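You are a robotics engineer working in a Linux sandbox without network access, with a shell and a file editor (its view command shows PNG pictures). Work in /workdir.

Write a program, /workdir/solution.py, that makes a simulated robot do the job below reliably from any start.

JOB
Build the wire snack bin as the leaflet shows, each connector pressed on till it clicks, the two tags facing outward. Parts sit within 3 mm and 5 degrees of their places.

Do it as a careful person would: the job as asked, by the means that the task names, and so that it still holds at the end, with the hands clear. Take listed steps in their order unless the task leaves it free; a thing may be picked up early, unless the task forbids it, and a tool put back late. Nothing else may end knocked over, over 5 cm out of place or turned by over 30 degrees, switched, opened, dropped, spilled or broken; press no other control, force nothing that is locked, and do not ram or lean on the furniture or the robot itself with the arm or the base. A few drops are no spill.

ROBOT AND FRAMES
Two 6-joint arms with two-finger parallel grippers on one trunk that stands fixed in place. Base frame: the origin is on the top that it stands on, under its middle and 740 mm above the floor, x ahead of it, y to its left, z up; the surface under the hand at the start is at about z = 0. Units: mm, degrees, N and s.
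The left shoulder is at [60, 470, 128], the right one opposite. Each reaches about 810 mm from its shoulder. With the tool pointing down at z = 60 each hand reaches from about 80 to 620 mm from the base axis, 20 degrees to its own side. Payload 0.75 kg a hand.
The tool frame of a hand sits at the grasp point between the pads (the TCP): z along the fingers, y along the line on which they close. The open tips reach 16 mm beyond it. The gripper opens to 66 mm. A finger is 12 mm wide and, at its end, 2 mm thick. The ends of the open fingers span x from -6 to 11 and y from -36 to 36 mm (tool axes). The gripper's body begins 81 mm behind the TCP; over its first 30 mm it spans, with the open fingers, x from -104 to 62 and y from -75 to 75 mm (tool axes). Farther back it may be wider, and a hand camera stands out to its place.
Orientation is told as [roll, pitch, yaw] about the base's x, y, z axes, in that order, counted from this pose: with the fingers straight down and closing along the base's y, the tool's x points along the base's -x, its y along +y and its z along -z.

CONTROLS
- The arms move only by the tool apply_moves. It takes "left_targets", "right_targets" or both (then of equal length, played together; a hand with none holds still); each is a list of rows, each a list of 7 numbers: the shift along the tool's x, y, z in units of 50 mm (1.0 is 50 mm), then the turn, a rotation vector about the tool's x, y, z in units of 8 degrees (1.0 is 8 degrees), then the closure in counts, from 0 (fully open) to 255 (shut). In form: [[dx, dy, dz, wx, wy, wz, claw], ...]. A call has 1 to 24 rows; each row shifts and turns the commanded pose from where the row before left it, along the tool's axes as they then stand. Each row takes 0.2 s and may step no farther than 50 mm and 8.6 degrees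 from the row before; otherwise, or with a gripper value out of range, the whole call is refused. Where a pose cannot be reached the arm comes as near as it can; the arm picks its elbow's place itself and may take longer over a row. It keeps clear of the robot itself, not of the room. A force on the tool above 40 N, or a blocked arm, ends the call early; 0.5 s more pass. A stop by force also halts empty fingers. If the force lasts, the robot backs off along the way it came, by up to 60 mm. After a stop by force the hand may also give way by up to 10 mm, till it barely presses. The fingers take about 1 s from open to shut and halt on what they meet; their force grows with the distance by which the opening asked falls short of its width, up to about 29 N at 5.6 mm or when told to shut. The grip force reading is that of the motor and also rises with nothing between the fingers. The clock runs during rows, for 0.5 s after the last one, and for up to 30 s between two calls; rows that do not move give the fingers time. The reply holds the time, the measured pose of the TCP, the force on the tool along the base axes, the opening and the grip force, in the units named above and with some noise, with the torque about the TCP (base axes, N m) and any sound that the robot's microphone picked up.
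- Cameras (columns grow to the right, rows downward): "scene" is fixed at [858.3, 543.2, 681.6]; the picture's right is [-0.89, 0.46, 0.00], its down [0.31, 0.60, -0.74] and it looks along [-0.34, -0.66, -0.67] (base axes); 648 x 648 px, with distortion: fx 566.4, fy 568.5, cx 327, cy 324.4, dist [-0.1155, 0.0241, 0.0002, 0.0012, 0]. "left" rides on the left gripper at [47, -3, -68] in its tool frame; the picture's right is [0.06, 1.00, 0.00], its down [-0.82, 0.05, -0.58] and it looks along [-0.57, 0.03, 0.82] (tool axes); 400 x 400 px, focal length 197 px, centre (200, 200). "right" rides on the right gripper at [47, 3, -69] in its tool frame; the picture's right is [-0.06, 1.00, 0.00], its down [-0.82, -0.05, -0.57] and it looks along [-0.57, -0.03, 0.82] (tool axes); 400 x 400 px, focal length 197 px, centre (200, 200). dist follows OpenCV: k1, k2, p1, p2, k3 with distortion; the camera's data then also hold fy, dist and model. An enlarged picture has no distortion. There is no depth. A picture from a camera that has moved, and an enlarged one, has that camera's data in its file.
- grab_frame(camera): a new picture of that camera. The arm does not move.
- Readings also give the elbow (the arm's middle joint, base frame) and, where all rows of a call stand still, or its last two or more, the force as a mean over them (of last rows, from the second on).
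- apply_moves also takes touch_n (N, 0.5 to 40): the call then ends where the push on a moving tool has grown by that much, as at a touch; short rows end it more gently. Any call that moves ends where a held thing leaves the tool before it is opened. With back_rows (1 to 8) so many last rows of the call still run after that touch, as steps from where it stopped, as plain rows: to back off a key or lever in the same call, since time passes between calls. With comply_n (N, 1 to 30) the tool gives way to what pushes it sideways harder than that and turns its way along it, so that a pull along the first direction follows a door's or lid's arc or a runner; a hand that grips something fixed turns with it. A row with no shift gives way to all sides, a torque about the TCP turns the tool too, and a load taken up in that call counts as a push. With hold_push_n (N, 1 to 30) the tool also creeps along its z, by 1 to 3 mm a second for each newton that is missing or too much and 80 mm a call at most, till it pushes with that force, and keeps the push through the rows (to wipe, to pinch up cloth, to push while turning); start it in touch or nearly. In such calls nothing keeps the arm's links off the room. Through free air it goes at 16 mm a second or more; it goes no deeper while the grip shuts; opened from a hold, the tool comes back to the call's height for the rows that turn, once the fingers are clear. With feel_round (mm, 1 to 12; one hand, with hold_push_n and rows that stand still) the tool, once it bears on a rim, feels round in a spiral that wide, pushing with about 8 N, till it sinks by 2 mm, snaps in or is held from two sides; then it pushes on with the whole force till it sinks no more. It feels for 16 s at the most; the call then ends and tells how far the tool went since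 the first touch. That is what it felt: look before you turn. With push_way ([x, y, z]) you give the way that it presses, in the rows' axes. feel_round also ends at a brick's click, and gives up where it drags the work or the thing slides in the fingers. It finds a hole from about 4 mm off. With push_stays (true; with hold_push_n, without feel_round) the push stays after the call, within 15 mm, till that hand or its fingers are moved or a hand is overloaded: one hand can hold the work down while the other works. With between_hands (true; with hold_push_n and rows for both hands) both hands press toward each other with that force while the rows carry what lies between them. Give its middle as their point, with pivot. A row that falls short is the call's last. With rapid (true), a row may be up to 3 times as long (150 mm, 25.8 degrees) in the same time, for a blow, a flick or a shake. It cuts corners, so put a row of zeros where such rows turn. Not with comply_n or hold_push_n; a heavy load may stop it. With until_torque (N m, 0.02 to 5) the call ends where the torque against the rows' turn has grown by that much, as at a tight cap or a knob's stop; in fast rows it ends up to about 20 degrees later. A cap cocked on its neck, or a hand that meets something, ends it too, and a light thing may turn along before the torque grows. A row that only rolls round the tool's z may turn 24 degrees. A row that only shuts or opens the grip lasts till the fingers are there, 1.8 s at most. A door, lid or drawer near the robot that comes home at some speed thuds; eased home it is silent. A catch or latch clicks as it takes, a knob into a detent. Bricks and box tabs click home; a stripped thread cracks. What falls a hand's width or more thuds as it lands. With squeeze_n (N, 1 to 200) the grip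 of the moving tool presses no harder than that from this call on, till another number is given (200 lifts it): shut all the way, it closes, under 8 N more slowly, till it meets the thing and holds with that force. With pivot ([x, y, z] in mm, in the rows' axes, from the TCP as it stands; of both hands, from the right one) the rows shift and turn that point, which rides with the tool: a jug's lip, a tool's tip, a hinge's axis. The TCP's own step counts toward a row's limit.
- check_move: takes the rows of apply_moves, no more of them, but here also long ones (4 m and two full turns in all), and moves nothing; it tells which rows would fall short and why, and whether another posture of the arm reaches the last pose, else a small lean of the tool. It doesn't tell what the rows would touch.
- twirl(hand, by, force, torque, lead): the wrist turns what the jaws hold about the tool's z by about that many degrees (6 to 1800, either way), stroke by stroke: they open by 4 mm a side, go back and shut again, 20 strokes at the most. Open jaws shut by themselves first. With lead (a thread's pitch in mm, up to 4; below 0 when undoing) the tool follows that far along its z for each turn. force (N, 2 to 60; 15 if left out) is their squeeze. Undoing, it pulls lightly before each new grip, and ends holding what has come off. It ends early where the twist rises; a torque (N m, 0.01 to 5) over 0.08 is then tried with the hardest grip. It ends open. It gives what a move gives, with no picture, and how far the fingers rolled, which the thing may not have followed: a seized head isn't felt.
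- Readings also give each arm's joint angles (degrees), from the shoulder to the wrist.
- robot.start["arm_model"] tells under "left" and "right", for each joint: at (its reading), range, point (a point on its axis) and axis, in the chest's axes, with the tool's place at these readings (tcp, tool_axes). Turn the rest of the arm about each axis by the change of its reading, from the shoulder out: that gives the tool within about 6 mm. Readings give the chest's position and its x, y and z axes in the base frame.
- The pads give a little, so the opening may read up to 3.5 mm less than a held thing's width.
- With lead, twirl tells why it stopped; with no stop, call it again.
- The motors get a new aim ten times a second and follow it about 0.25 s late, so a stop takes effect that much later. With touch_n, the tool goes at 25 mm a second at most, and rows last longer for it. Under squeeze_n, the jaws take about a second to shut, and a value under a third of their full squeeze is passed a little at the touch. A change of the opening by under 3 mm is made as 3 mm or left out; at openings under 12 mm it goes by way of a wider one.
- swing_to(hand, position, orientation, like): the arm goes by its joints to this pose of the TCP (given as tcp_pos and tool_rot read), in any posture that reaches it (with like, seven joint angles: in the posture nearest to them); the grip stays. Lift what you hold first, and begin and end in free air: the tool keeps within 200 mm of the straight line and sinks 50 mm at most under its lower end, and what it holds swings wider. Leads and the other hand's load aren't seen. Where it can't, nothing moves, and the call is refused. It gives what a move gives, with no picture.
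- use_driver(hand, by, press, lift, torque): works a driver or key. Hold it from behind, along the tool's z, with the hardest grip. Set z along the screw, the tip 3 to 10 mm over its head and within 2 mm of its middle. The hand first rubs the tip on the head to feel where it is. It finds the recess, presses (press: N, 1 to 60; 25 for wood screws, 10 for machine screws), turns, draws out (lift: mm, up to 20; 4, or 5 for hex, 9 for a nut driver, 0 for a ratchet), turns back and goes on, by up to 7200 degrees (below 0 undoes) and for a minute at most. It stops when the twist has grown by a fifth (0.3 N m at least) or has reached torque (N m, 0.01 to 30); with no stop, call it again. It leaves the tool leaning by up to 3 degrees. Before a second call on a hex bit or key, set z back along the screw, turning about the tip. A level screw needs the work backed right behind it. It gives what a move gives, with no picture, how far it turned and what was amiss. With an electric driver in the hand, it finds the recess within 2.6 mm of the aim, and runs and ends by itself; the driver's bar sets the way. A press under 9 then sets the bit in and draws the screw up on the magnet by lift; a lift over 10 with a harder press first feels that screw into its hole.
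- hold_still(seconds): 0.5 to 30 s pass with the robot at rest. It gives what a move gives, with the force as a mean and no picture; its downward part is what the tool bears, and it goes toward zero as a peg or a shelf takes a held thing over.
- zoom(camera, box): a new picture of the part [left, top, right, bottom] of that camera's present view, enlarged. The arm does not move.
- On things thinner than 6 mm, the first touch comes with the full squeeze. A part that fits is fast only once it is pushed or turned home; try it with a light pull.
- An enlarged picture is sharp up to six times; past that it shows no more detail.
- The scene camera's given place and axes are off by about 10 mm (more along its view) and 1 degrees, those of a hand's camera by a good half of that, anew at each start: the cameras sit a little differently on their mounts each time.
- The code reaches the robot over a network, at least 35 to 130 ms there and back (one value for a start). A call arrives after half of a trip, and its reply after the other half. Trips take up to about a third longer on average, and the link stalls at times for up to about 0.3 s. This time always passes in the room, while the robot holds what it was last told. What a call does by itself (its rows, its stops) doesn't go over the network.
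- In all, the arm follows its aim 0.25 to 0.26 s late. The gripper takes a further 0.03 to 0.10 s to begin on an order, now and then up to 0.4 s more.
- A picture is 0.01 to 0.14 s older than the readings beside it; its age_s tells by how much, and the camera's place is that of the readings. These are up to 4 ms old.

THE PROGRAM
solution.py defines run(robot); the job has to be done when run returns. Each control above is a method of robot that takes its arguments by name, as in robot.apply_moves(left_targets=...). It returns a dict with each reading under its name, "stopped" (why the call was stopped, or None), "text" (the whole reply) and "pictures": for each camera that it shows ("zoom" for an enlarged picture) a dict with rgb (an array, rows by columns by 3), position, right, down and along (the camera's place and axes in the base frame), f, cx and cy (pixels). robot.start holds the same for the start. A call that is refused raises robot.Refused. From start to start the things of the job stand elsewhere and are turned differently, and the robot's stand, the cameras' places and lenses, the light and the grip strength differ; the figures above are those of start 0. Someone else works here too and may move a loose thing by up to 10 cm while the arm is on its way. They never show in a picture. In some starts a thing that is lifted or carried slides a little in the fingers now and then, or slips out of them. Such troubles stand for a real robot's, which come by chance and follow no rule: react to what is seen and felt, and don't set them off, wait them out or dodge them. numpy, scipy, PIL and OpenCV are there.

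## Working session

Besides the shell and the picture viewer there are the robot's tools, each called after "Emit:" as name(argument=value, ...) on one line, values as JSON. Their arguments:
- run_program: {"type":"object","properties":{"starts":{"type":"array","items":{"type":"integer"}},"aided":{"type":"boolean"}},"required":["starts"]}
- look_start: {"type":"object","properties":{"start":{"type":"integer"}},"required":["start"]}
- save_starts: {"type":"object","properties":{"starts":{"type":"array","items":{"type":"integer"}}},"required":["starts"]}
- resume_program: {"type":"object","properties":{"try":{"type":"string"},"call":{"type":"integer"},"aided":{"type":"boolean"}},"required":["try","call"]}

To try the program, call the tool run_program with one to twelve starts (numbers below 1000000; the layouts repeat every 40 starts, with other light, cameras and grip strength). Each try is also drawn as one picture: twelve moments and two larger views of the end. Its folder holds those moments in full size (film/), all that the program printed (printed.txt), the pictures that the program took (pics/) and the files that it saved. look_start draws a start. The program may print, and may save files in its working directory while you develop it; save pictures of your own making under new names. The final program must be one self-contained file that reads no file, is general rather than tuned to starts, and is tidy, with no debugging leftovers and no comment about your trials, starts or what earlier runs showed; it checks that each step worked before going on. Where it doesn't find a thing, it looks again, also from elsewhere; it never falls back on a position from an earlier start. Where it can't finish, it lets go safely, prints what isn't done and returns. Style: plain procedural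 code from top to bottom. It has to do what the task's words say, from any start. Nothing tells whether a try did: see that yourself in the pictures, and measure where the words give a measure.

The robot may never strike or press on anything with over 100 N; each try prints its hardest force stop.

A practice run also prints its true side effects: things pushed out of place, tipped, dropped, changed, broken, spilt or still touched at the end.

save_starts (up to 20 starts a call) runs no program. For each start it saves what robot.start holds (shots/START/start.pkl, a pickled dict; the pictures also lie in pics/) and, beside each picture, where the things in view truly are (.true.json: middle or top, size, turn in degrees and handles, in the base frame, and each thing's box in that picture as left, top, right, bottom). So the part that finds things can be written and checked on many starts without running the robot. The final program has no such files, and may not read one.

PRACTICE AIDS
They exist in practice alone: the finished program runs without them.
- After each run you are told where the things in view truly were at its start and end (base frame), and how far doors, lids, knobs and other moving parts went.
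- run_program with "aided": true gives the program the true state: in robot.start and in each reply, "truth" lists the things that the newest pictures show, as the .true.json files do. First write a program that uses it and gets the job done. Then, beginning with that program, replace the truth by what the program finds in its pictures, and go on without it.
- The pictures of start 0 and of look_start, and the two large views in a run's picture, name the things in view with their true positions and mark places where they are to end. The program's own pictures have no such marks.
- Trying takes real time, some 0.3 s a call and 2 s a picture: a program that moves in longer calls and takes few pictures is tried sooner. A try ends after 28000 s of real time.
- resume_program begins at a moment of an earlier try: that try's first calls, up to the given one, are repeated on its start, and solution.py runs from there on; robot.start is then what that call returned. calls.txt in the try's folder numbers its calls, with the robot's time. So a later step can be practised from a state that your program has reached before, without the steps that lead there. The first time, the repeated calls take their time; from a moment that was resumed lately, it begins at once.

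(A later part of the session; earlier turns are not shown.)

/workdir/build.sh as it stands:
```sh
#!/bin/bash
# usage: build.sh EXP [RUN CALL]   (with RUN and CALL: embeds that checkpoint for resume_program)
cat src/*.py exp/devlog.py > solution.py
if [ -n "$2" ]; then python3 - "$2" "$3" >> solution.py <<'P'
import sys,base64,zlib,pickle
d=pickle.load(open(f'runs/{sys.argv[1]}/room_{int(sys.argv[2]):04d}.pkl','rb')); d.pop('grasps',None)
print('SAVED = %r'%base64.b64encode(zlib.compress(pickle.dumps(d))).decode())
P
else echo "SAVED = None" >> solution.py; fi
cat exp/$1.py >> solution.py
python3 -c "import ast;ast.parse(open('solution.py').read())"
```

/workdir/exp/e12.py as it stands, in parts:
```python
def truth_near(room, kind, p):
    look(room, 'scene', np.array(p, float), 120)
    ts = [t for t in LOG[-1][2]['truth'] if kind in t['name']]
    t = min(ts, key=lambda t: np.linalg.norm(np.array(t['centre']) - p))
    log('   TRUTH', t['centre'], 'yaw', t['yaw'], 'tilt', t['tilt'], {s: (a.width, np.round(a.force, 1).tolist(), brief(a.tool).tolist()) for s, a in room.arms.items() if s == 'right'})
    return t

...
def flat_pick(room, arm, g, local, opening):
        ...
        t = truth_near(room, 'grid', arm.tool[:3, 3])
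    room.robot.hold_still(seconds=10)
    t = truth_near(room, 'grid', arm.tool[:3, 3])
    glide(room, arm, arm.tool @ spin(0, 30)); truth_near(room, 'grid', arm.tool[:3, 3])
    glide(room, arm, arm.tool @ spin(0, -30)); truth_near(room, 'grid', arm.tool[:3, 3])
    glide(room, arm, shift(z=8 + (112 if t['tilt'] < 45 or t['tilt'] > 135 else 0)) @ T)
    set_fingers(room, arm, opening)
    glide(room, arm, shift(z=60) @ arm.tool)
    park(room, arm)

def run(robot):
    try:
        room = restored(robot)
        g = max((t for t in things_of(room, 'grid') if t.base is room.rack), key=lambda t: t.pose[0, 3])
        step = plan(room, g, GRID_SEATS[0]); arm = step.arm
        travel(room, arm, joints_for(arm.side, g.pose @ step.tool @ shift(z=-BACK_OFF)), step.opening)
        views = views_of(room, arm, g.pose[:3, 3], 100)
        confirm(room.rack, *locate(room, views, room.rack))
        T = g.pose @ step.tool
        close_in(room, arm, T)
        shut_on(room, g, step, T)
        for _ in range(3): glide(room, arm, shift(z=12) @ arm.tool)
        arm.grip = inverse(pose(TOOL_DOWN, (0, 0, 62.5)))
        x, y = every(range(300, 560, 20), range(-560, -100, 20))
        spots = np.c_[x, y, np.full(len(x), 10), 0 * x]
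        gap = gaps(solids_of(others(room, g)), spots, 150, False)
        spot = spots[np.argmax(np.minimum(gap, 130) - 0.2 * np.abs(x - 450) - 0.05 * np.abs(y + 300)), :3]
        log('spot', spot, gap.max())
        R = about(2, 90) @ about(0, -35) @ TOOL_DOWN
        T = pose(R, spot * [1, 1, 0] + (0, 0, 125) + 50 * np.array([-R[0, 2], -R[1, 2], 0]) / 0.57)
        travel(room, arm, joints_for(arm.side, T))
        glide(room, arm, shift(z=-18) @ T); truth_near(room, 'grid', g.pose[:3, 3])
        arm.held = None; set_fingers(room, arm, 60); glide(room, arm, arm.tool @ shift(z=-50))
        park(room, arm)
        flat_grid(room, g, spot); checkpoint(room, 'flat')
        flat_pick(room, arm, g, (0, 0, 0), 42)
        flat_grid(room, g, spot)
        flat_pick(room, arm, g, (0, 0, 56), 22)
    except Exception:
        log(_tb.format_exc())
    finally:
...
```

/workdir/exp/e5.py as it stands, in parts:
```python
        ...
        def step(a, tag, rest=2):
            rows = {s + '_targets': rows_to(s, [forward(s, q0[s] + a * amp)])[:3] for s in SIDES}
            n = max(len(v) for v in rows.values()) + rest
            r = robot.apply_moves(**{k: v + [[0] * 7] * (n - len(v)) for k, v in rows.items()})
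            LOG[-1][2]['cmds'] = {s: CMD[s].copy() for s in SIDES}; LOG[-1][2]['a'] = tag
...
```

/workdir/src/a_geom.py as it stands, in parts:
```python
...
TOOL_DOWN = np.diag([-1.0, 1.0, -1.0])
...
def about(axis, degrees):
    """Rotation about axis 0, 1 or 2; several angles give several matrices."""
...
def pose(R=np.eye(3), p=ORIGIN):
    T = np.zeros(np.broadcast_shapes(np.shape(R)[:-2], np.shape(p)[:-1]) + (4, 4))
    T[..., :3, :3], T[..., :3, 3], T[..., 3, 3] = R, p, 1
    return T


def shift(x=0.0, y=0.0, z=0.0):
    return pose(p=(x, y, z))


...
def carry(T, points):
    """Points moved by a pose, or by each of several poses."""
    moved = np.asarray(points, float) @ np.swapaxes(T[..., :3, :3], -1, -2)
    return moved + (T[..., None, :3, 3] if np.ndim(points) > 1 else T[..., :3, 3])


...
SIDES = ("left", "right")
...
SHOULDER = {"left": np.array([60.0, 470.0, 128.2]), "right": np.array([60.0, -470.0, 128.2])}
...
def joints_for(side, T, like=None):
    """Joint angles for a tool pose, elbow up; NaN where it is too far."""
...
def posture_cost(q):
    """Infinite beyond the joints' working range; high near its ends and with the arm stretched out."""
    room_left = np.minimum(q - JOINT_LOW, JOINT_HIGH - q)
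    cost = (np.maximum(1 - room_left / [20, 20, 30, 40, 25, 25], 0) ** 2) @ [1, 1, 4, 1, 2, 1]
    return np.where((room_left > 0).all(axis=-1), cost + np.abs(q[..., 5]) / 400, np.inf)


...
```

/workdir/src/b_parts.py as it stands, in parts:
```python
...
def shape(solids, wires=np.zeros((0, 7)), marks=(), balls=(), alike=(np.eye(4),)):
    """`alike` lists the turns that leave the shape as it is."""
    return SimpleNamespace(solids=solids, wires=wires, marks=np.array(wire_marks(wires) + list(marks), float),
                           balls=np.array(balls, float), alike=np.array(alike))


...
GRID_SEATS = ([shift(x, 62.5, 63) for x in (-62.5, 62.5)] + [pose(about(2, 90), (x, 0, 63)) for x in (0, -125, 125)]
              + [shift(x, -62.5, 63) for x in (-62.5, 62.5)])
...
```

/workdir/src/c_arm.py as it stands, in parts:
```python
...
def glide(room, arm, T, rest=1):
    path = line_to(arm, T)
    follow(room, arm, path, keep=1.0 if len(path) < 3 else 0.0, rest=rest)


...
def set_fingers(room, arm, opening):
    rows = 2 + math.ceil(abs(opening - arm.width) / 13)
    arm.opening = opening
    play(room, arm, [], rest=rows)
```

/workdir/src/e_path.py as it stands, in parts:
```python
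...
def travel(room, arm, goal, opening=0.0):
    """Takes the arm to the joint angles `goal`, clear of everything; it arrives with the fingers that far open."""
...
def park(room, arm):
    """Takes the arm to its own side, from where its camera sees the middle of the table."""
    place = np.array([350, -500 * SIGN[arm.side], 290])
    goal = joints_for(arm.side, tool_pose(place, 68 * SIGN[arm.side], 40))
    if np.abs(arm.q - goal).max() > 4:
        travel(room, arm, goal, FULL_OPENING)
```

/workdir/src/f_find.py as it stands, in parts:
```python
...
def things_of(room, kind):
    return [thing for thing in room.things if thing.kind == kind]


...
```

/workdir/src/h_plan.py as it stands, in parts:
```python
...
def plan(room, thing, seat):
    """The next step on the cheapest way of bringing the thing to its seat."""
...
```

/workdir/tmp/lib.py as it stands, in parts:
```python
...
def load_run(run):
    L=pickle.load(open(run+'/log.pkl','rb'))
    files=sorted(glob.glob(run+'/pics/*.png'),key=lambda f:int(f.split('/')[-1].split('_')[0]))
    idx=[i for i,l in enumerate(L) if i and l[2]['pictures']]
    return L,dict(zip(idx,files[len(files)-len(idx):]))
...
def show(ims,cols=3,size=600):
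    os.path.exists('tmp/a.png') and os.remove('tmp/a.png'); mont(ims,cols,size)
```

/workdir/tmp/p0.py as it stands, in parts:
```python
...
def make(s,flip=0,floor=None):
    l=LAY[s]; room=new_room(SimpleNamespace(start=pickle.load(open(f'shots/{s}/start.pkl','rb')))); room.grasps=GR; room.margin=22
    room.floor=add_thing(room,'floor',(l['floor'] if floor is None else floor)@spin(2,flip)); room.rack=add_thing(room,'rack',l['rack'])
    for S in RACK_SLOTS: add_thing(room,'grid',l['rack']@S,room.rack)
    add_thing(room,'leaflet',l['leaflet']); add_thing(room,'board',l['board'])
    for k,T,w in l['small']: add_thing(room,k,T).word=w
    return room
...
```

```bash
cd /workdir && cut -c1-200 runs/021_start11/log.txt
```

```text
[3|2|0] CHECKPOINT calibrated (restored)
[3|5|3] plan grid cost 4.62 checked 4 of 9 [[594.2, -183.8, 67.1, -0.1, 0.0, 106.1], ['right', 61, [0.0, 3.1, 61.7, 152.0, 0.0, 0.0]], [515.1, -34.3, 62.9, -0.0, -0.1, 163.6]]
[3|5|3] travel right 1 spare 2.05 goal [31.1, 27.5, 66.7, -8.2, 58.8, 107.6] [570.7, -190.5, 168.5, 151.9, 0.0, 106.1]
[7|11|3]   seen rack 154 0.95 [487.6, -213.6, 0.2, -0.0, 0.0, 16.0] None
[13|18|3]   shut 2.4 for 2.9 [0.1, 0.1, 2.2]
[16|23|3] spot [460, -440, 10] 150.0
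[16|24|3] travel right 2 spare 3.93 goal [7.3, -16.2, 134.9, -9.3, 26.7, -75.7] [409.7, -440.0, 125.0, -145.0, 0.0, -90.0]
[20|33|3]    TRUTH [437.0, -442.0, 57.0] yaw -90.0 tilt 35 {'right': (1.2, [-0.6, -0.6, 1.1], [408.9, -440.1, 106.0, -145.2, 0.1, -89.8])}
[22|37|3] travel right 1 spare 24.58 goal [-31.6, -14.3, 102.5, 39.7, 97.5, -96.3] [350.0, -500.0, 290.0, -180.0, 40.0, -112.0]
[23|40|3]   TEXT apply_moves ['heard: thud']
[25|42|3]    TRUTH [412.0, -237.0, 67.0] yaw 106.0 tilt 0 {'right': (65.7, [-1.4, 1.5, -1.6], [349.0, -501.8, 289.5, 179.6, 39.5, -112.4])}
[26|43|4] flat? 11 0.0 [398.0, -219.0, 2.0, 90.0, 0.0, 16.0]
[26|43|4] flat? 0 0.0 [432.0, -231.0, 2.0, 90.0, 0.0, 18.0]
[26|43|4] CHECKPOINT flat
[26|43|4] Traceback (most recent call last):
  File "solution.py", line 1830, in run
    flat_pick(room, arm, g, (0, 0, 0), 42)
    ~~~~~~~~~^^^^^^^^^^^^^^^^^^^^^^^^^^^^^
  File "solution.py", line 1780, in flat_pick
    travel(room, arm, joints_for(arm.side, shift(z=45) @ T), opening)
    ~~~~~~^^^^^^^^^^^^^^^^^^^^^^^^^^^^^^^^^^^^^^^^^^^^^^^^^^^^^^^^^^^
  File "solution.py", line 922, in travel
    raise Setback(f"there is no room for the {arm.side} arm")
<run_path>.Setback: there is no room for the right arm
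```

```bash
cd /workdir && sed -i 's/arm.held = None; set_fingers(room, arm, 60); glide(room, arm, arm.tool @ shift(z=-50))/arm.held = None; set_fingers(room, arm, 7); glide(room, arm, arm.tool @ shift(z=-50)); truth_near(room, "grid", spot)/; s/glide(room, arm, shift(z=-18) @ T); truth_near/glide(room, arm, shift(z=-14) @ T); truth_near/' exp/e12.py && ./build.sh e12 019_start11 63
```

```text
(no output)
```

Emit:
resume_program(try="019_start11", call=63, aided=true)

```text
start 11: the program ran to its end; ended at 201 s after 28 calls; force stops 0; side effects: wire grid1 on the floor; picture: runs/022_start11/film.png
truly, at the start (base frame, mm): wire bin floor middle [469.0, 41.0, 10.0], turned -17.0 degrees; wire grid middle [590.0, -186.0, 67.0], turned 106.0 degrees; wire grid middle [555.0, -196.0, 67.0], turned 106.0 degrees; wire grid middle [519.0, -207.0, 67.0], turned 106.0 degrees; wire grid middle [483.0, -217.0, 67.0], turned 106.0 degrees; wire grid middle [448.0, -227.0, 67.0], turned 106.0 degrees; wire grid middle [412.0, -237.0, 67.0], turned 106.0 degrees; wire grid middle [377.0, -247.0, 67.0], turned 106.0 degrees; sweet tag middle [375.0, 355.0, 36.0], turned 90.0 degrees; salty tag middle [358.0, 210.0, 11.0], turned -46.0 degrees; slotted connector middle [529.0, 209.0, 16.0], turned 91.0 degrees; slotted connector middle [614.0, 385.0, 16.0], turned 107.0 degrees; slotted connector middle [505.0, 270.0, 19.0], turned 140.0 degrees; slotted connector middle [506.0, 366.0, 19.0], turned -157.0 degrees; slotted connector middle [441.0, 283.0, 19.0], turned -137.0 degrees; slotted connector middle [419.0, 354.0, 19.0], turned -129.0 degrees
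truly, at the end (base frame, mm): wire bin floor middle [469.0, 41.0, 10.0], turned -17.0 degrees; wire grid middle [63.0, -861.0, -738.0], turned 127.0 degrees; wire grid middle [555.0, -196.0, 67.0], turned 106.0 degrees; wire grid middle [519.0, -206.0, 67.0], turned 106.0 degrees; wire grid middle [484.0, -217.0, 67.0], turned 106.0 degrees; wire grid middle [448.0, -227.0, 67.0], turned 106.0 degrees; wire grid middle [412.0, -237.0, 67.0], turned 106.0 degrees; wire grid middle [377.0, -247.0, 67.0], turned 106.0 degrees; sweet tag middle [375.0, 355.0, 36.0], turned 90.0 degrees; salty tag middle [358.0, 210.0, 11.0], turned -46.0 degrees; slotted connector middle [529.0, 209.0, 16.0], turned 91.0 degrees; slotted connector middle [614.0, 385.0, 16.0], turned 107.0 degrees; slotted connector middle [505.0, 270.0, 19.0], turned 140.0 degrees; slotted connector middle [506.0, 366.0, 19.0], turned -157.0 degrees; slotted connector middle [441.0, 283.0, 19.0], turned -137.0 degrees; slotted connector middle [419.0, 354.0, 19.0], turned -129.0 degrees
```

```bash
cd /workdir && cut -c1-200 runs/022_start11/log.txt | tail -n +6
```

```text
[17|25|4] spot [460, -440, 10] 150.0
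[17|25|4] travel right 2 spare 3.93 goal [7.3, -16.2, 134.9, -9.3, 26.7, -75.7] [409.7, -440.0, 125.0, -145.0, 0.0, -90.0]
[21|35|4]    TRUTH [438.0, -443.0, 61.0] yaw -90.0 tilt 35 {'right': (1.2, [0.3, -0.3, -0.1], [409.8, -439.3, 109.5, -145.1, 0.3, -90.2])}
[24|39|4]    TRUTH [364.0, -444.0, 90.0] yaw -91.0 tilt 14 {'right': (6.3, [0.4, -0.9, -1.8], [380.6, -441.4, 150.4, -145.1, 0.3, -90.8])}
[24|39|4] travel right 1 spare 16.84 goal [-31.6, -14.3, 102.5, 39.7, 97.5, -96.3] [350.0, -500.0, 290.0, -180.0, 40.0, -112.0]
[26|44|4]   TEXT apply_moves ['heard: thud, thud']
[27|45|4]    TRUTH [412.0, -237.0, 67.0] yaw 106.0 tilt 0 {'right': (65.7, [-1.2, 0.8, -0.9], [349.4, -500.3, 288.9, 179.8, 39.6, -112.1])}
[28|46|4] flat? 11 0.09 [398.1, -219.2, 2.0, 90.0, 0.0, 16.0]
[28|46|4] flat? 15 0.67 [391.3, -250.5, 2.0, 90.0, 0.0, 16.1]
[28|46|4] CHECKPOINT flat
[28|46|4] Traceback (most recent call last):
  File "solution.py", line 1830, in run
    flat_pick(room, arm, g, (0, 0, 0), 42)
    ~~~~~~~~~^^^^^^^^^^^^^^^^^^^^^^^^^^^^^
  File "solution.py", line 1780, in flat_pick
    travel(room, arm, joints_for(arm.side, shift(z=45) @ T), opening)
    ~~~~~~^^^^^^^^^^^^^^^^^^^^^^^^^^^^^^^^^^^^^^^^^^^^^^^^^^^^^^^^^^^
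  File "solution.py", line 922, in travel
    raise Setback(f"there is no room for the {arm.side} arm")
<run_path>.Setback: there is no room for the right arm
```

```bash
cd /workdir && python3 - <<'E'
s=open('exp/e12.py').read()
a=s.index("        R = about(2, 90) @ about(0, -35)")
b=s.index("        park(room, arm)\n        flat_grid")
s=s[:a]+'''        spot = np.array([440, -420, 0.])
        T = pose(about(2, 90) @ about(0, -4) @ TOOL_DOWN, spot + (50, 0, 132))
        travel(room, arm, joints_for(arm.side, T))
        glide(room, arm, shift(z=-14) @ T); truth_near(room, 'grid', spot)
        arm.held = None; set_fingers(room, arm, 22); glide(room, arm, shift(z=12) @ arm.tool)
        glide(room, arm, shift(x=-40) @ arm.tool); glide(room, arm, shift(z=40) @ arm.tool); truth_near(room, 'grid', spot)
'''+s[b:]
open('exp/e12.py','w').write(s)
E
./build.sh e12 019_start11 63
```

```text
(no output)
```

Emit:
resume_program(try="019_start11", call=63, aided=true)

```text
start 11: the program ran to its end; ended at 208 s after 36 calls; force stops 0; side effects: wire grid1 is still touched; picture: runs/023_start11/film.png
truly, at the start (base frame, mm): wire bin floor middle [469.0, 41.0, 10.0], turned -17.0 degrees; wire grid middle [590.0, -186.0, 67.0], turned 106.0 degrees; wire grid middle [555.0, -196.0, 67.0], turned 106.0 degrees; wire grid middle [519.0, -207.0, 67.0], turned 106.0 degrees; wire grid middle [483.0, -217.0, 67.0], turned 106.0 degrees; wire grid middle [448.0, -227.0, 67.0], turned 106.0 degrees; wire grid middle [412.0, -237.0, 67.0], turned 106.0 degrees; wire grid middle [377.0, -247.0, 67.0], turned 106.0 degrees; sweet tag middle [375.0, 355.0, 36.0], turned 90.0 degrees; salty tag middle [358.0, 210.0, 11.0], turned -46.0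 degrees; slotted connector middle [529.0, 209.0, 16.0], turned 91.0 degrees; slotted connector middle [614.0, 385.0, 16.0], turned 107.0 degrees; slotted connector middle [505.0, 270.0, 19.0], turned 140.0 degrees; slotted connector middle [506.0, 366.0, 19.0], turned -157.0 degrees; slotted connector middle [441.0, 283.0, 19.0], turned -137.0 degrees; slotted connector middle [419.0, 354.0, 19.0], turned -129.0 degrees
truly, at the end (base frame, mm): wire bin floor middle [469.0, 41.0, 10.0], turned -17.0 degrees; wire grid middle [312.0, -485.0, 235.0], turned -111.0 degrees; wire grid middle [555.0, -196.0, 67.0], turned 106.0 degrees; wire grid middle [519.0, -206.0, 67.0], turned 106.0 degrees; wire grid middle [484.0, -216.0, 67.0], turned 106.0 degrees; wire grid middle [448.0, -227.0, 67.0], turned 106.0 degrees; wire grid middle [413.0, -237.0, 67.0], turned 106.0 degrees; wire grid middle [377.0, -247.0, 67.0], turned 106.0 degrees; sweet tag middle [375.0, 355.0, 36.0], turned 90.0 degrees; salty tag middle [358.0, 210.0, 11.0], turned -46.0 degrees; slotted connector middle [529.0, 209.0, 16.0], turned 91.0 degrees; slotted connector middle [614.0, 385.0, 16.0], turned 107.0 degrees; slotted connector middle [505.0, 270.0, 19.0], turned 140.0 degrees; slotted connector middle [506.0, 366.0, 19.0], turned -157.0 degrees; slotted connector middle [441.0, 283.0, 19.0], turned -137.0 degrees; slotted connector middle [419.0, 354.0, 19.0], turned -129.0 degrees
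```

```bash
cd /workdir && cut -c1-200 runs/023_start11/log.txt | tail -n +6
```

```text
[23|26|3] spot [460, -440, 10] 150.0
[23|27|4] travel right 2 spare 3.0 goal [6.9, 13.5, 90.9, -0.5, 71.6, -83.0] [490.0, -420.0, 132.0, -176.0, 0.0, -90.0]
[27|38|4]    TRUTH [492.0, -425.0, 58.0] yaw -90.0 tilt 7 {'right': (1.5, [0.9, 0.3, 0.7], [489.4, -420.5, 118.2, -176.0, 0.0, -90.2])}
[32|43|4]    TRUTH [424.0, -423.0, 107.0] yaw -90.0 tilt 10 {'right': (21.6, [-0.2, -0.5, -3.0], [447.3, -419.7, 167.5, -176.4, -0.3, -90.4])}
[32|43|4] travel right 1 spare 24.99 goal [-31.6, -14.3, 102.5, 39.7, 97.5, -96.3] [350.0, -500.0, 290.0, -180.0, 40.0, -112.0]
[35|48|4]    TRUTH [377.0, -247.0, 67.0] yaw 106.0 tilt 0 {'right': (66.0, [1.6, -1.0, -0.1], [347.5, -500.0, 292.5, -179.4, 39.5, -111.8])}
[36|49|4] flat? 16 0.62 [389.3, -244.1, 2.0, 90.0, 0.0, 16.1]
[36|49|4] flat? 17 0.12 [395.4, -264.1, 2.0, 90.0, -0.0, 13.8]
[36|49|4] CHECKPOINT flat
[36|49|4] Traceback (most recent call last):
  File "solution.py", line 1831, in run
    flat_pick(room, arm, g, (0, 0, 0), 42)
    ~~~~~~~~~^^^^^^^^^^^^^^^^^^^^^^^^^^^^^
  File "solution.py", line 1780, in flat_pick
    travel(room, arm, joints_for(arm.side, shift(z=45) @ T), opening)
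    ~~~~~~^^^^^^^^^^^^^^^^^^^^^^^^^^^^^^^^^^^^^^^^^^^^^^^^^^^^^^^^^^^
  File "solution.py", line 922, in travel
    raise Setback(f"there is no room for the {arm.side} arm")
<run_path>.Setback: there is no room for the right arm
```

```bash
cd /workdir && python3 - <<'E'
exec(open('tmp/lib.py').read())
L,files=load_run('runs/023_start11')
f=cv2.imread('runs/023_start11/film.png')
show([cv2.imread(files[i]) for i in (27,32)]+[f[600:1000,760:1160]],3,600)
E
```

```text
(no output)
```

View /workdir/tmp/a.png

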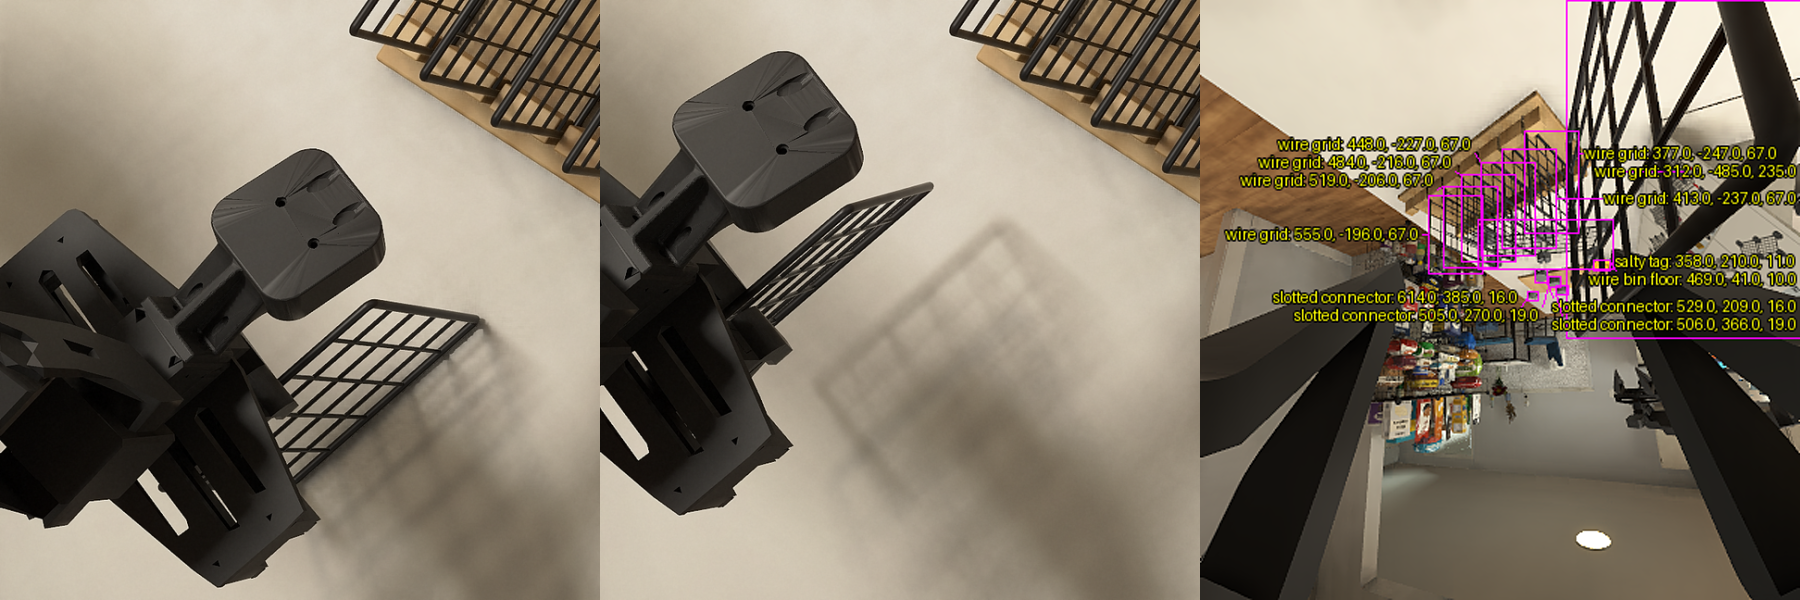

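```bash
cd /workdir && python3 - <<'E'
s=open('exp/e12.py').read()
s=s.replace("g = max((t for t in things_of(room, 'grid') if t.base is room.rack), key=lambda t: t.pose[0, 3])\n        step = plan(room, g, GRID_SEATS[0]); arm = step.arm",
"g = min((t for t in things_of(room, 'grid') if t.base is room.rack), key=lambda t: abs(t.pose[0, 3] - 450))\n        arm = room.arms['right']; step = SimpleNamespace(arm=arm, tool=min((pose(TOOL_DOWN @ about(2, f), (0, 0, 62.5)) for f in (0, 180)), key=lambda G: posture_cost(joints_for('right', g.pose @ G))), opening=22, width=2.9)")
s=s.replace("glide(room, arm, shift(z=12) @ arm.tool)\n        glide(room, arm, shift(x=-40) @ arm.tool); glide(room, arm, shift(z=40) @ arm.tool)","glide(room, arm, shift(z=35) @ arm.tool); truth_near(room, 'grid', spot)\n        glide(room, arm, shift(x=40) @ arm.tool); glide(room, arm, shift(z=-35) @ arm.tool); glide(room, arm, shift(x=-60) @ arm.tool); glide(room, arm, shift(z=50) @ arm.tool)")
s=s.replace("about(0, -4) @ TOOL_DOWN, spot + (50, 0, 132)","about(0, 0) @ TOOL_DOWN, spot + (50, 0, 135)")
open('exp/e12.py','w').write(s)
E
./build.sh e12 019_start11 63
```

```text
(no output)
```

Emit:
resume_program(try="019_start11", call=63, aided=true)

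```text
start 11: the program ran to its end; ended at 284 s after 104 calls; force stops 0; side effects: none; picture: runs/024_start11/film.png
truly, at the start (base frame, mm): wire bin floor middle [469.0, 41.0, 10.0], turned -17.0 degrees; wire grid middle [590.0, -186.0, 67.0], turned 106.0 degrees; wire grid middle [555.0, -196.0, 67.0], turned 106.0 degrees; wire grid middle [519.0, -207.0, 67.0], turned 106.0 degrees; wire grid middle [483.0, -217.0, 67.0], turned 106.0 degrees; wire grid middle [448.0, -227.0, 67.0], turned 106.0 degrees; wire grid middle [412.0, -237.0, 67.0], turned 106.0 degrees; wire grid middle [377.0, -247.0, 67.0], turned 106.0 degrees; sweet tag middle [375.0, 355.0, 36.0], turned 90.0 degrees; salty tag middle [358.0, 210.0, 11.0], turned -46.0 degrees; slotted connector middle [529.0, 209.0, 16.0], turned 91.0 degrees; slotted connector middle [614.0, 385.0, 16.0], turned 107.0 degrees; slotted connector middle [505.0, 270.0, 19.0], turned 140.0 degrees; slotted connector middle [506.0, 366.0, 19.0], turned -157.0 degrees; slotted connector middle [441.0, 283.0, 19.0], turned -137.0 degrees; slotted connector middle [419.0, 354.0, 19.0], turned -129.0 degrees
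truly, at the end (base frame, mm): wire bin floor middle [469.0, 41.0, 10.0], turned -17.0 degrees; wire grid middle [590.0, -186.0, 67.0], turned 106.0 degrees; wire grid middle [555.0, -196.0, 67.0], turned 106.0 degrees; wire grid middle [519.0, -207.0, 67.0], turned 106.0 degrees; wire grid middle [483.0, -217.0, 67.0], turned 106.0 degrees; wire grid middle [420.0, -419.0, 2.0], turned 91.0 degrees; wire grid middle [412.0, -237.0, 67.0], turned 106.0 degrees; wire grid middle [377.0, -247.0, 67.0], turned 106.0 degrees; sweet tag middle [375.0, 355.0, 36.0], turned 90.0 degrees; salty tag middle [358.0, 210.0, 11.0], turned -46.0 degrees; slotted connector middle [529.0, 209.0, 16.0], turned 91.0 degrees; slotted connector middle [614.0, 385.0, 16.0], turned 107.0 degrees; slotted connector middle [505.0, 270.0, 19.0], turned 140.0 degrees; slotted connector middle [506.0, 366.0, 19.0], turned -157.0 degrees; slotted connector middle [441.0, 283.0, 19.0], turned -137.0 degrees; slotted connector middle [419.0, 354.0, 19.0], turned -129.0 degrees
```

```bash
cd /workdir && cut -c1-200 runs/024_start11/log.txt | tail -n +3
```

```text
[7|5|1]   seen rack 511 0.97 [487.7, -214.1, 0.5, -0.2, -0.2, 15.9] None
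[14|12|1]   shut 3.0 for 2.9 [0.4, -0.1, 2.3]
[17|16|1] spot [460, -440, 10] 150.0
[17|16|1] travel right 3 spare 0.49 goal [6.6, 15.9, 86.7, 0.0, 77.4, -83.4] [490.0, -420.0, 135.0, 180.0, 0.0, -90.0]
[20|21|1]    TRUTH [486.0, -421.0, 59.0] yaw 90.0 tilt 1 {'right': (3.0, [0.0, -0.8, 1.0], [489.8, -418.4, 121.1, 180.0, 0.0, -89.9])}
[23|24|1]    TRUTH [422.0, -420.0, 5.0] yaw 90.0 tilt 87 {'right': (21.9, [-0.1, -0.6, -1.2], [489.6, -418.7, 154.2, -179.9, -0.1, -89.9])}
[28|28|1]    TRUTH [421.0, -420.0, 2.0] yaw 90.0 tilt 90 {'right': (21.9, [0.7, -0.1, -1.1], [468.9, -417.4, 174.9, -179.1, 0.1, -89.7])}
[28|28|1] travel right 1 spare 21.03 goal [-31.6, -14.3, 102.5, 39.7, 97.5, -96.3] [350.0, -500.0, 290.0, -180.0, 40.0, -112.0]
[31|32|1]    TRUTH [421.0, -420.0, 2.0] yaw 90.0 tilt 90 {'right': (65.4, [1.3, -0.8, 0.3], [347.3, -499.3, 291.1, -179.3, 39.6, -111.6])}
[32|33|1] flat? 120 1.0 [424.6, -420.4, 1.9, 90.1, -0.2, 0.4]
[32|33|1] flat? 120 0.73 [403.5, -420.0, 1.9, 90.3, -0.1, 0.4]
[32|33|1] CHECKPOINT flat
[32|33|1] travel right 1 spare 19.16 goal [7.7, 9.7, 110.9, 0.0, 59.3, 7.3] [424.6, -420.4, 61.0, -180.0, 0.0, -179.6]
[36|38|2] [189, 0.99] [426.9, -417.4, 2.4, 90.0, -0.1, 0.4]
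[43|44|2] touch 3.66 [427.1, -416.6, 16.1, -179.9, 0.1, -179.8] [-4.1, 1.1, 17.8]
[47|48|2]    TRUTH [421.0, -419.0, 2.0] yaw 90.0 tilt 90 {'right': (23.1, [2.0, 0.4, 0.1], [426.8, -416.2, 16.2, -179.8, 0.2, -179.9])}
[50|51|2]    TRUTH [420.0, -419.0, 12.0] yaw 90.0 tilt 90 {'right': (23.1, [-0.5, 0.0, -3.6], [425.5, -416.9, 25.8, -179.8, 0.2, -179.9])}
[52|53|2]    TRUTH [420.0, -419.0, 37.0] yaw 90.0 tilt 90 {'right': (23.1, [0.8, -0.2, -2.6], [425.6, -416.7, 51.5, -179.8, 0.2, -179.8])}
[54|55|2]    TRUTH [418.0, -419.0, 98.0] yaw 90.0 tilt 90 {'right': (23.1, [-0.2, 0.1, -1.5], [424.0, -416.5, 112.1, -179.9, 0.1, -179.7])}
[56|57|2]    TRUTH [418.0, -419.0, 138.0] yaw 90.0 tilt 90 {'right': (23.1, [0.1, -0.8, -2.7], [423.6, -416.7, 152.6, -179.9, 0.2, -179.9])}
[58|70|2]    TRUTH [419.0, -419.0, 141.0] yaw 90.0 tilt 90 {'right': (23.1, [0.1, -0.8, -2.7], [423.6, -416.7, 152.6, -179.9, 0.2, -179.9])}
[60|73|2]    TRUTH [417.0, -426.0, 139.0] yaw 90.0 tilt 90 {'right': (23.1, [-2.6, -0.9, -1.1], [422.7, -416.2, 151.6, -150.0, 0.2, -179.9])}
[62|76|2]    TRUTH [417.0, -419.0, 139.0] yaw 90.0 tilt 90 {'right': (23.1, [2.1, 0.1, -0.2], [422.2, -416.7, 153.3, -179.8, 0.5, 180.0])}
[65|80|2] travel right 1 spare 38.0 goal [-31.6, -14.3, 102.5, 39.7, 97.5, -96.3] [350.0, -500.0, 290.0, -180.0, 40.0, -112.0]
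[68|85|2]    TRUTH [420.0, -419.0, 2.0] yaw 90.0 tilt 90 {'right': (66.0, [0.4, 0.0, -1.4], [347.9, -499.1, 292.0, -179.7, 39.6, -112.1])}
[69|86|2] flat? 120 1.0 [423.3, -419.6, 1.9, 90.1, -0.2, 0.7]
[69|86|2] flat? 120 0.73 [401.9, -419.3, 1.9, 90.2, -0.2, 0.7]
[69|86|2] travel right 1 spare 19.22 goal [-0.9, 9.1, 111.8, 0.0, 59.1, -1.6] [424.0, -475.6, 61.0, 180.0, 0.0, -179.3]
[73|90|2] [228, 1.0] [425.6, -416.7, 2.0, 90.0, -0.2, 0.6]
[80|95|2] touch 4.39 [425.9, -473.2, 16.5, 180.0, 0.0, -179.4] [-6.7, -0.1, 20.3]
[84|99|2]    TRUTH [420.0, -420.0, 2.0] yaw 90.0 tilt 90 {'right': (3.0, [2.1, -0.5, -0.4], [425.8, -473.1, 16.7, 180.0, 0.0, -179.5])}
[87|101|3]    TRUTH [419.0, -419.0, 12.0] yaw 91.0 tilt 90 {'right': (3.0, [0.9, -0.3, -2.4], [424.6, -473.1, 26.6, 180.0, 0.0, -179.5])}
[89|104|3]    TRUTH [419.0, -419.0, 38.0] yaw 91.0 tilt 90 {'right': (3.0, [0.8, -1.0, -3.4], [424.6, -473.0, 52.6, 179.9, 0.1, -179.3])}
[91|106|3]    TRUTH [418.0, -419.0, 99.0] yaw 91.0 tilt 90 {'right': (3.0, [0.8, 1.0, -2.0], [423.8, -472.6, 113.7, 179.8, 0.1, -179.1])}
[93|109|3]    TRUTH [417.0, -419.0, 140.0] yaw 91.0 tilt 90 {'right': (3.0, [0.5, -0.2, -2.3], [423.0, -472.5, 154.3, 179.8, 0.1, -179.0])}
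[95|120|3]    TRUTH [418.0, -419.0, 142.0] yaw 91.0 tilt 90 {'right': (3.0, [0.5, -0.2, -2.3], [423.0, -472.5, 154.3, 179.8, 0.1, -179.0])}
[97|122|3]    TRUTH [417.0, -432.0, 114.0] yaw 91.0 tilt 90 {'right': (3.0, [-0.1, -0.6, 0.3], [422.6, -470.7, 154.1, -150.6, 0.1, -179.1])}
[99|125|3]    TRUTH [416.0, -418.0, 141.0] yaw 91.0 tilt 90 {'right': (3.0, [1.9, 0.0, -1.1], [421.9, -471.1, 155.8, 179.5, 0.4, -179.2])}
[102|129|3] travel right 1 spare 38.0 goal [-31.6, -14.3, 102.5, 39.7, 97.5, -96.3] [350.0, -500.0, 290.0, -180.0, 40.0, -112.0]
```

```bash
cd /workdir && cat tmp/p0.py tmp/p1.py
```

```text
exec(open('tmp/lib.py').read())
QUIET[0]=True; LAY=pickle.load(open('tmp/layouts.pkl','rb')); GR={}
def make(s,flip=0,floor=None):
    l=LAY[s]; room=new_room(SimpleNamespace(start=pickle.load(open(f'shots/{s}/start.pkl','rb')))); room.grasps=GR; room.margin=22
    room.floor=add_thing(room,'floor',(l['floor'] if floor is None else floor)@spin(2,flip)); room.rack=add_thing(room,'rack',l['rack'])
    for S in RACK_SLOTS: add_thing(room,'grid',l['rack']@S,room.rack)
    add_thing(room,'leaflet',l['leaflet']); add_thing(room,'board',l['board'])
    for k,T,w in l['small']: add_thing(room,k,T).word=w
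    return room
def dry(room):
    out=[]
    def do(thing,seat,tag):
        try:
            st=plan(room,thing,seat); c=st.total; txt=st.arm.side[0]
            txt+="~"*int(thing.kind=="grid" and abs(st.tool[1,2])>.1); st.arm.held,st.arm.grip=thing,inverse(st.tool); s2=plan(room,thing,seat); st.arm.held=None; txt+={'fit':'','hand over':'H','put down':'P'}[s2.action]
        except Setback: c=99; txt='!'
        for a in room.arms.values(): a.held=None
        thing.pose,thing.base=room.floor.pose@seat,room.floor; out.append(f'{txt}{c:.1f}')
    for seat in GRID_SEATS: do(max((t for t in things_of(room,'grid') if t.base is room.rack),key=lambda t:t.pose[0,3]),seat,'g')
    out.append('|'); pr=[]
    for seat in CONNECTOR_SEATS:
        do(min((t for t in things_of(room,'connector') if t.base is None),key=lambda t:length(t.pose[:3,3]-SHOULDER['left'])),seat,'c'); pr.append(press_options(room,room.floor.pose@seat)[0])
    out.append('press %.1f |'%max(pr))
    for w,seat in TAG_SEATS.items(): do([t for t in things_of(room,'tag') if t.word==w][0],seat,'t')
    return ' '.join(out)
if __name__=='__main__':
  for s in map(int,sys.argv[1:]):
    T=LAY[s]['floor']; front=-T[:3,1]; flip=0 if front@unit(SHOULDER['left']-T[:3,3])>0 else 180
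    t0=time.time(); print(s,brief(T@spin(2,flip))[[0,1,5]],dry(make(s,flip)),'%.0fs'%(time.time()-t0),flush=True)
exec(open('tmp/p0.py').read().split("if __name__")[0])
for s in map(int,sys.argv[1:]):
    T=LAY[s]['floor']
    for flip in (0,180):
        t0=time.time(); print(s,brief(T@spin(2,flip))[[0,1,5]],dry(make(s,flip)),'%.0fs'%(time.time()-t0),flush=True)
```

```bash
cd /workdir && cat > tmp/p2.py <<'E'
exec(open('tmp/p0.py').read().split("if __name__")[0])
ims=[]
for s in range(20):
    room=make(s); im=np.full((340,560,3),255,np.uint8)
    px=lambda p:(int(280+p[1]*0.47-15),int((p[0]-30)*0.47))
    for t in room.things:
        for so in t.shape.solids:
            T=t.pose@so.pose
            if so.is_round: cv2.circle(im,px(T[:3,3]),int(so.half[0]*.47),(0,0,0),1)
            else:
                c=carry(T,np.array(list(itertools.product((-1,1),repeat=3)))*so.half)
                cv2.polylines(im,[cv2.convexHull(np.array([px(p) for p in c]))],True,{'leaflet':(200,0,0),'tag':(0,0,255),'rack':(0,120,200),'board':(0,120,200)}.get(t.kind,(0,0,0)),1)
    for sd in SIDES: cv2.circle(im,px(SHOULDER[sd]),int(590*.47),(0,200,0),1); cv2.circle(im,px(SHOULDER[sd]),5,(0,200,0),-1)
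    cv2.putText(im,str(s),(270,25),0,.8,(0,0,0),2); ims.append(im)
cv2.imwrite('tmp/a.png',np.vstack([np.hstack(ims[i:i+4]) for i in range(0,20,4)]))
E
python3 tmp/p2.py
```

```text
(no output)
```

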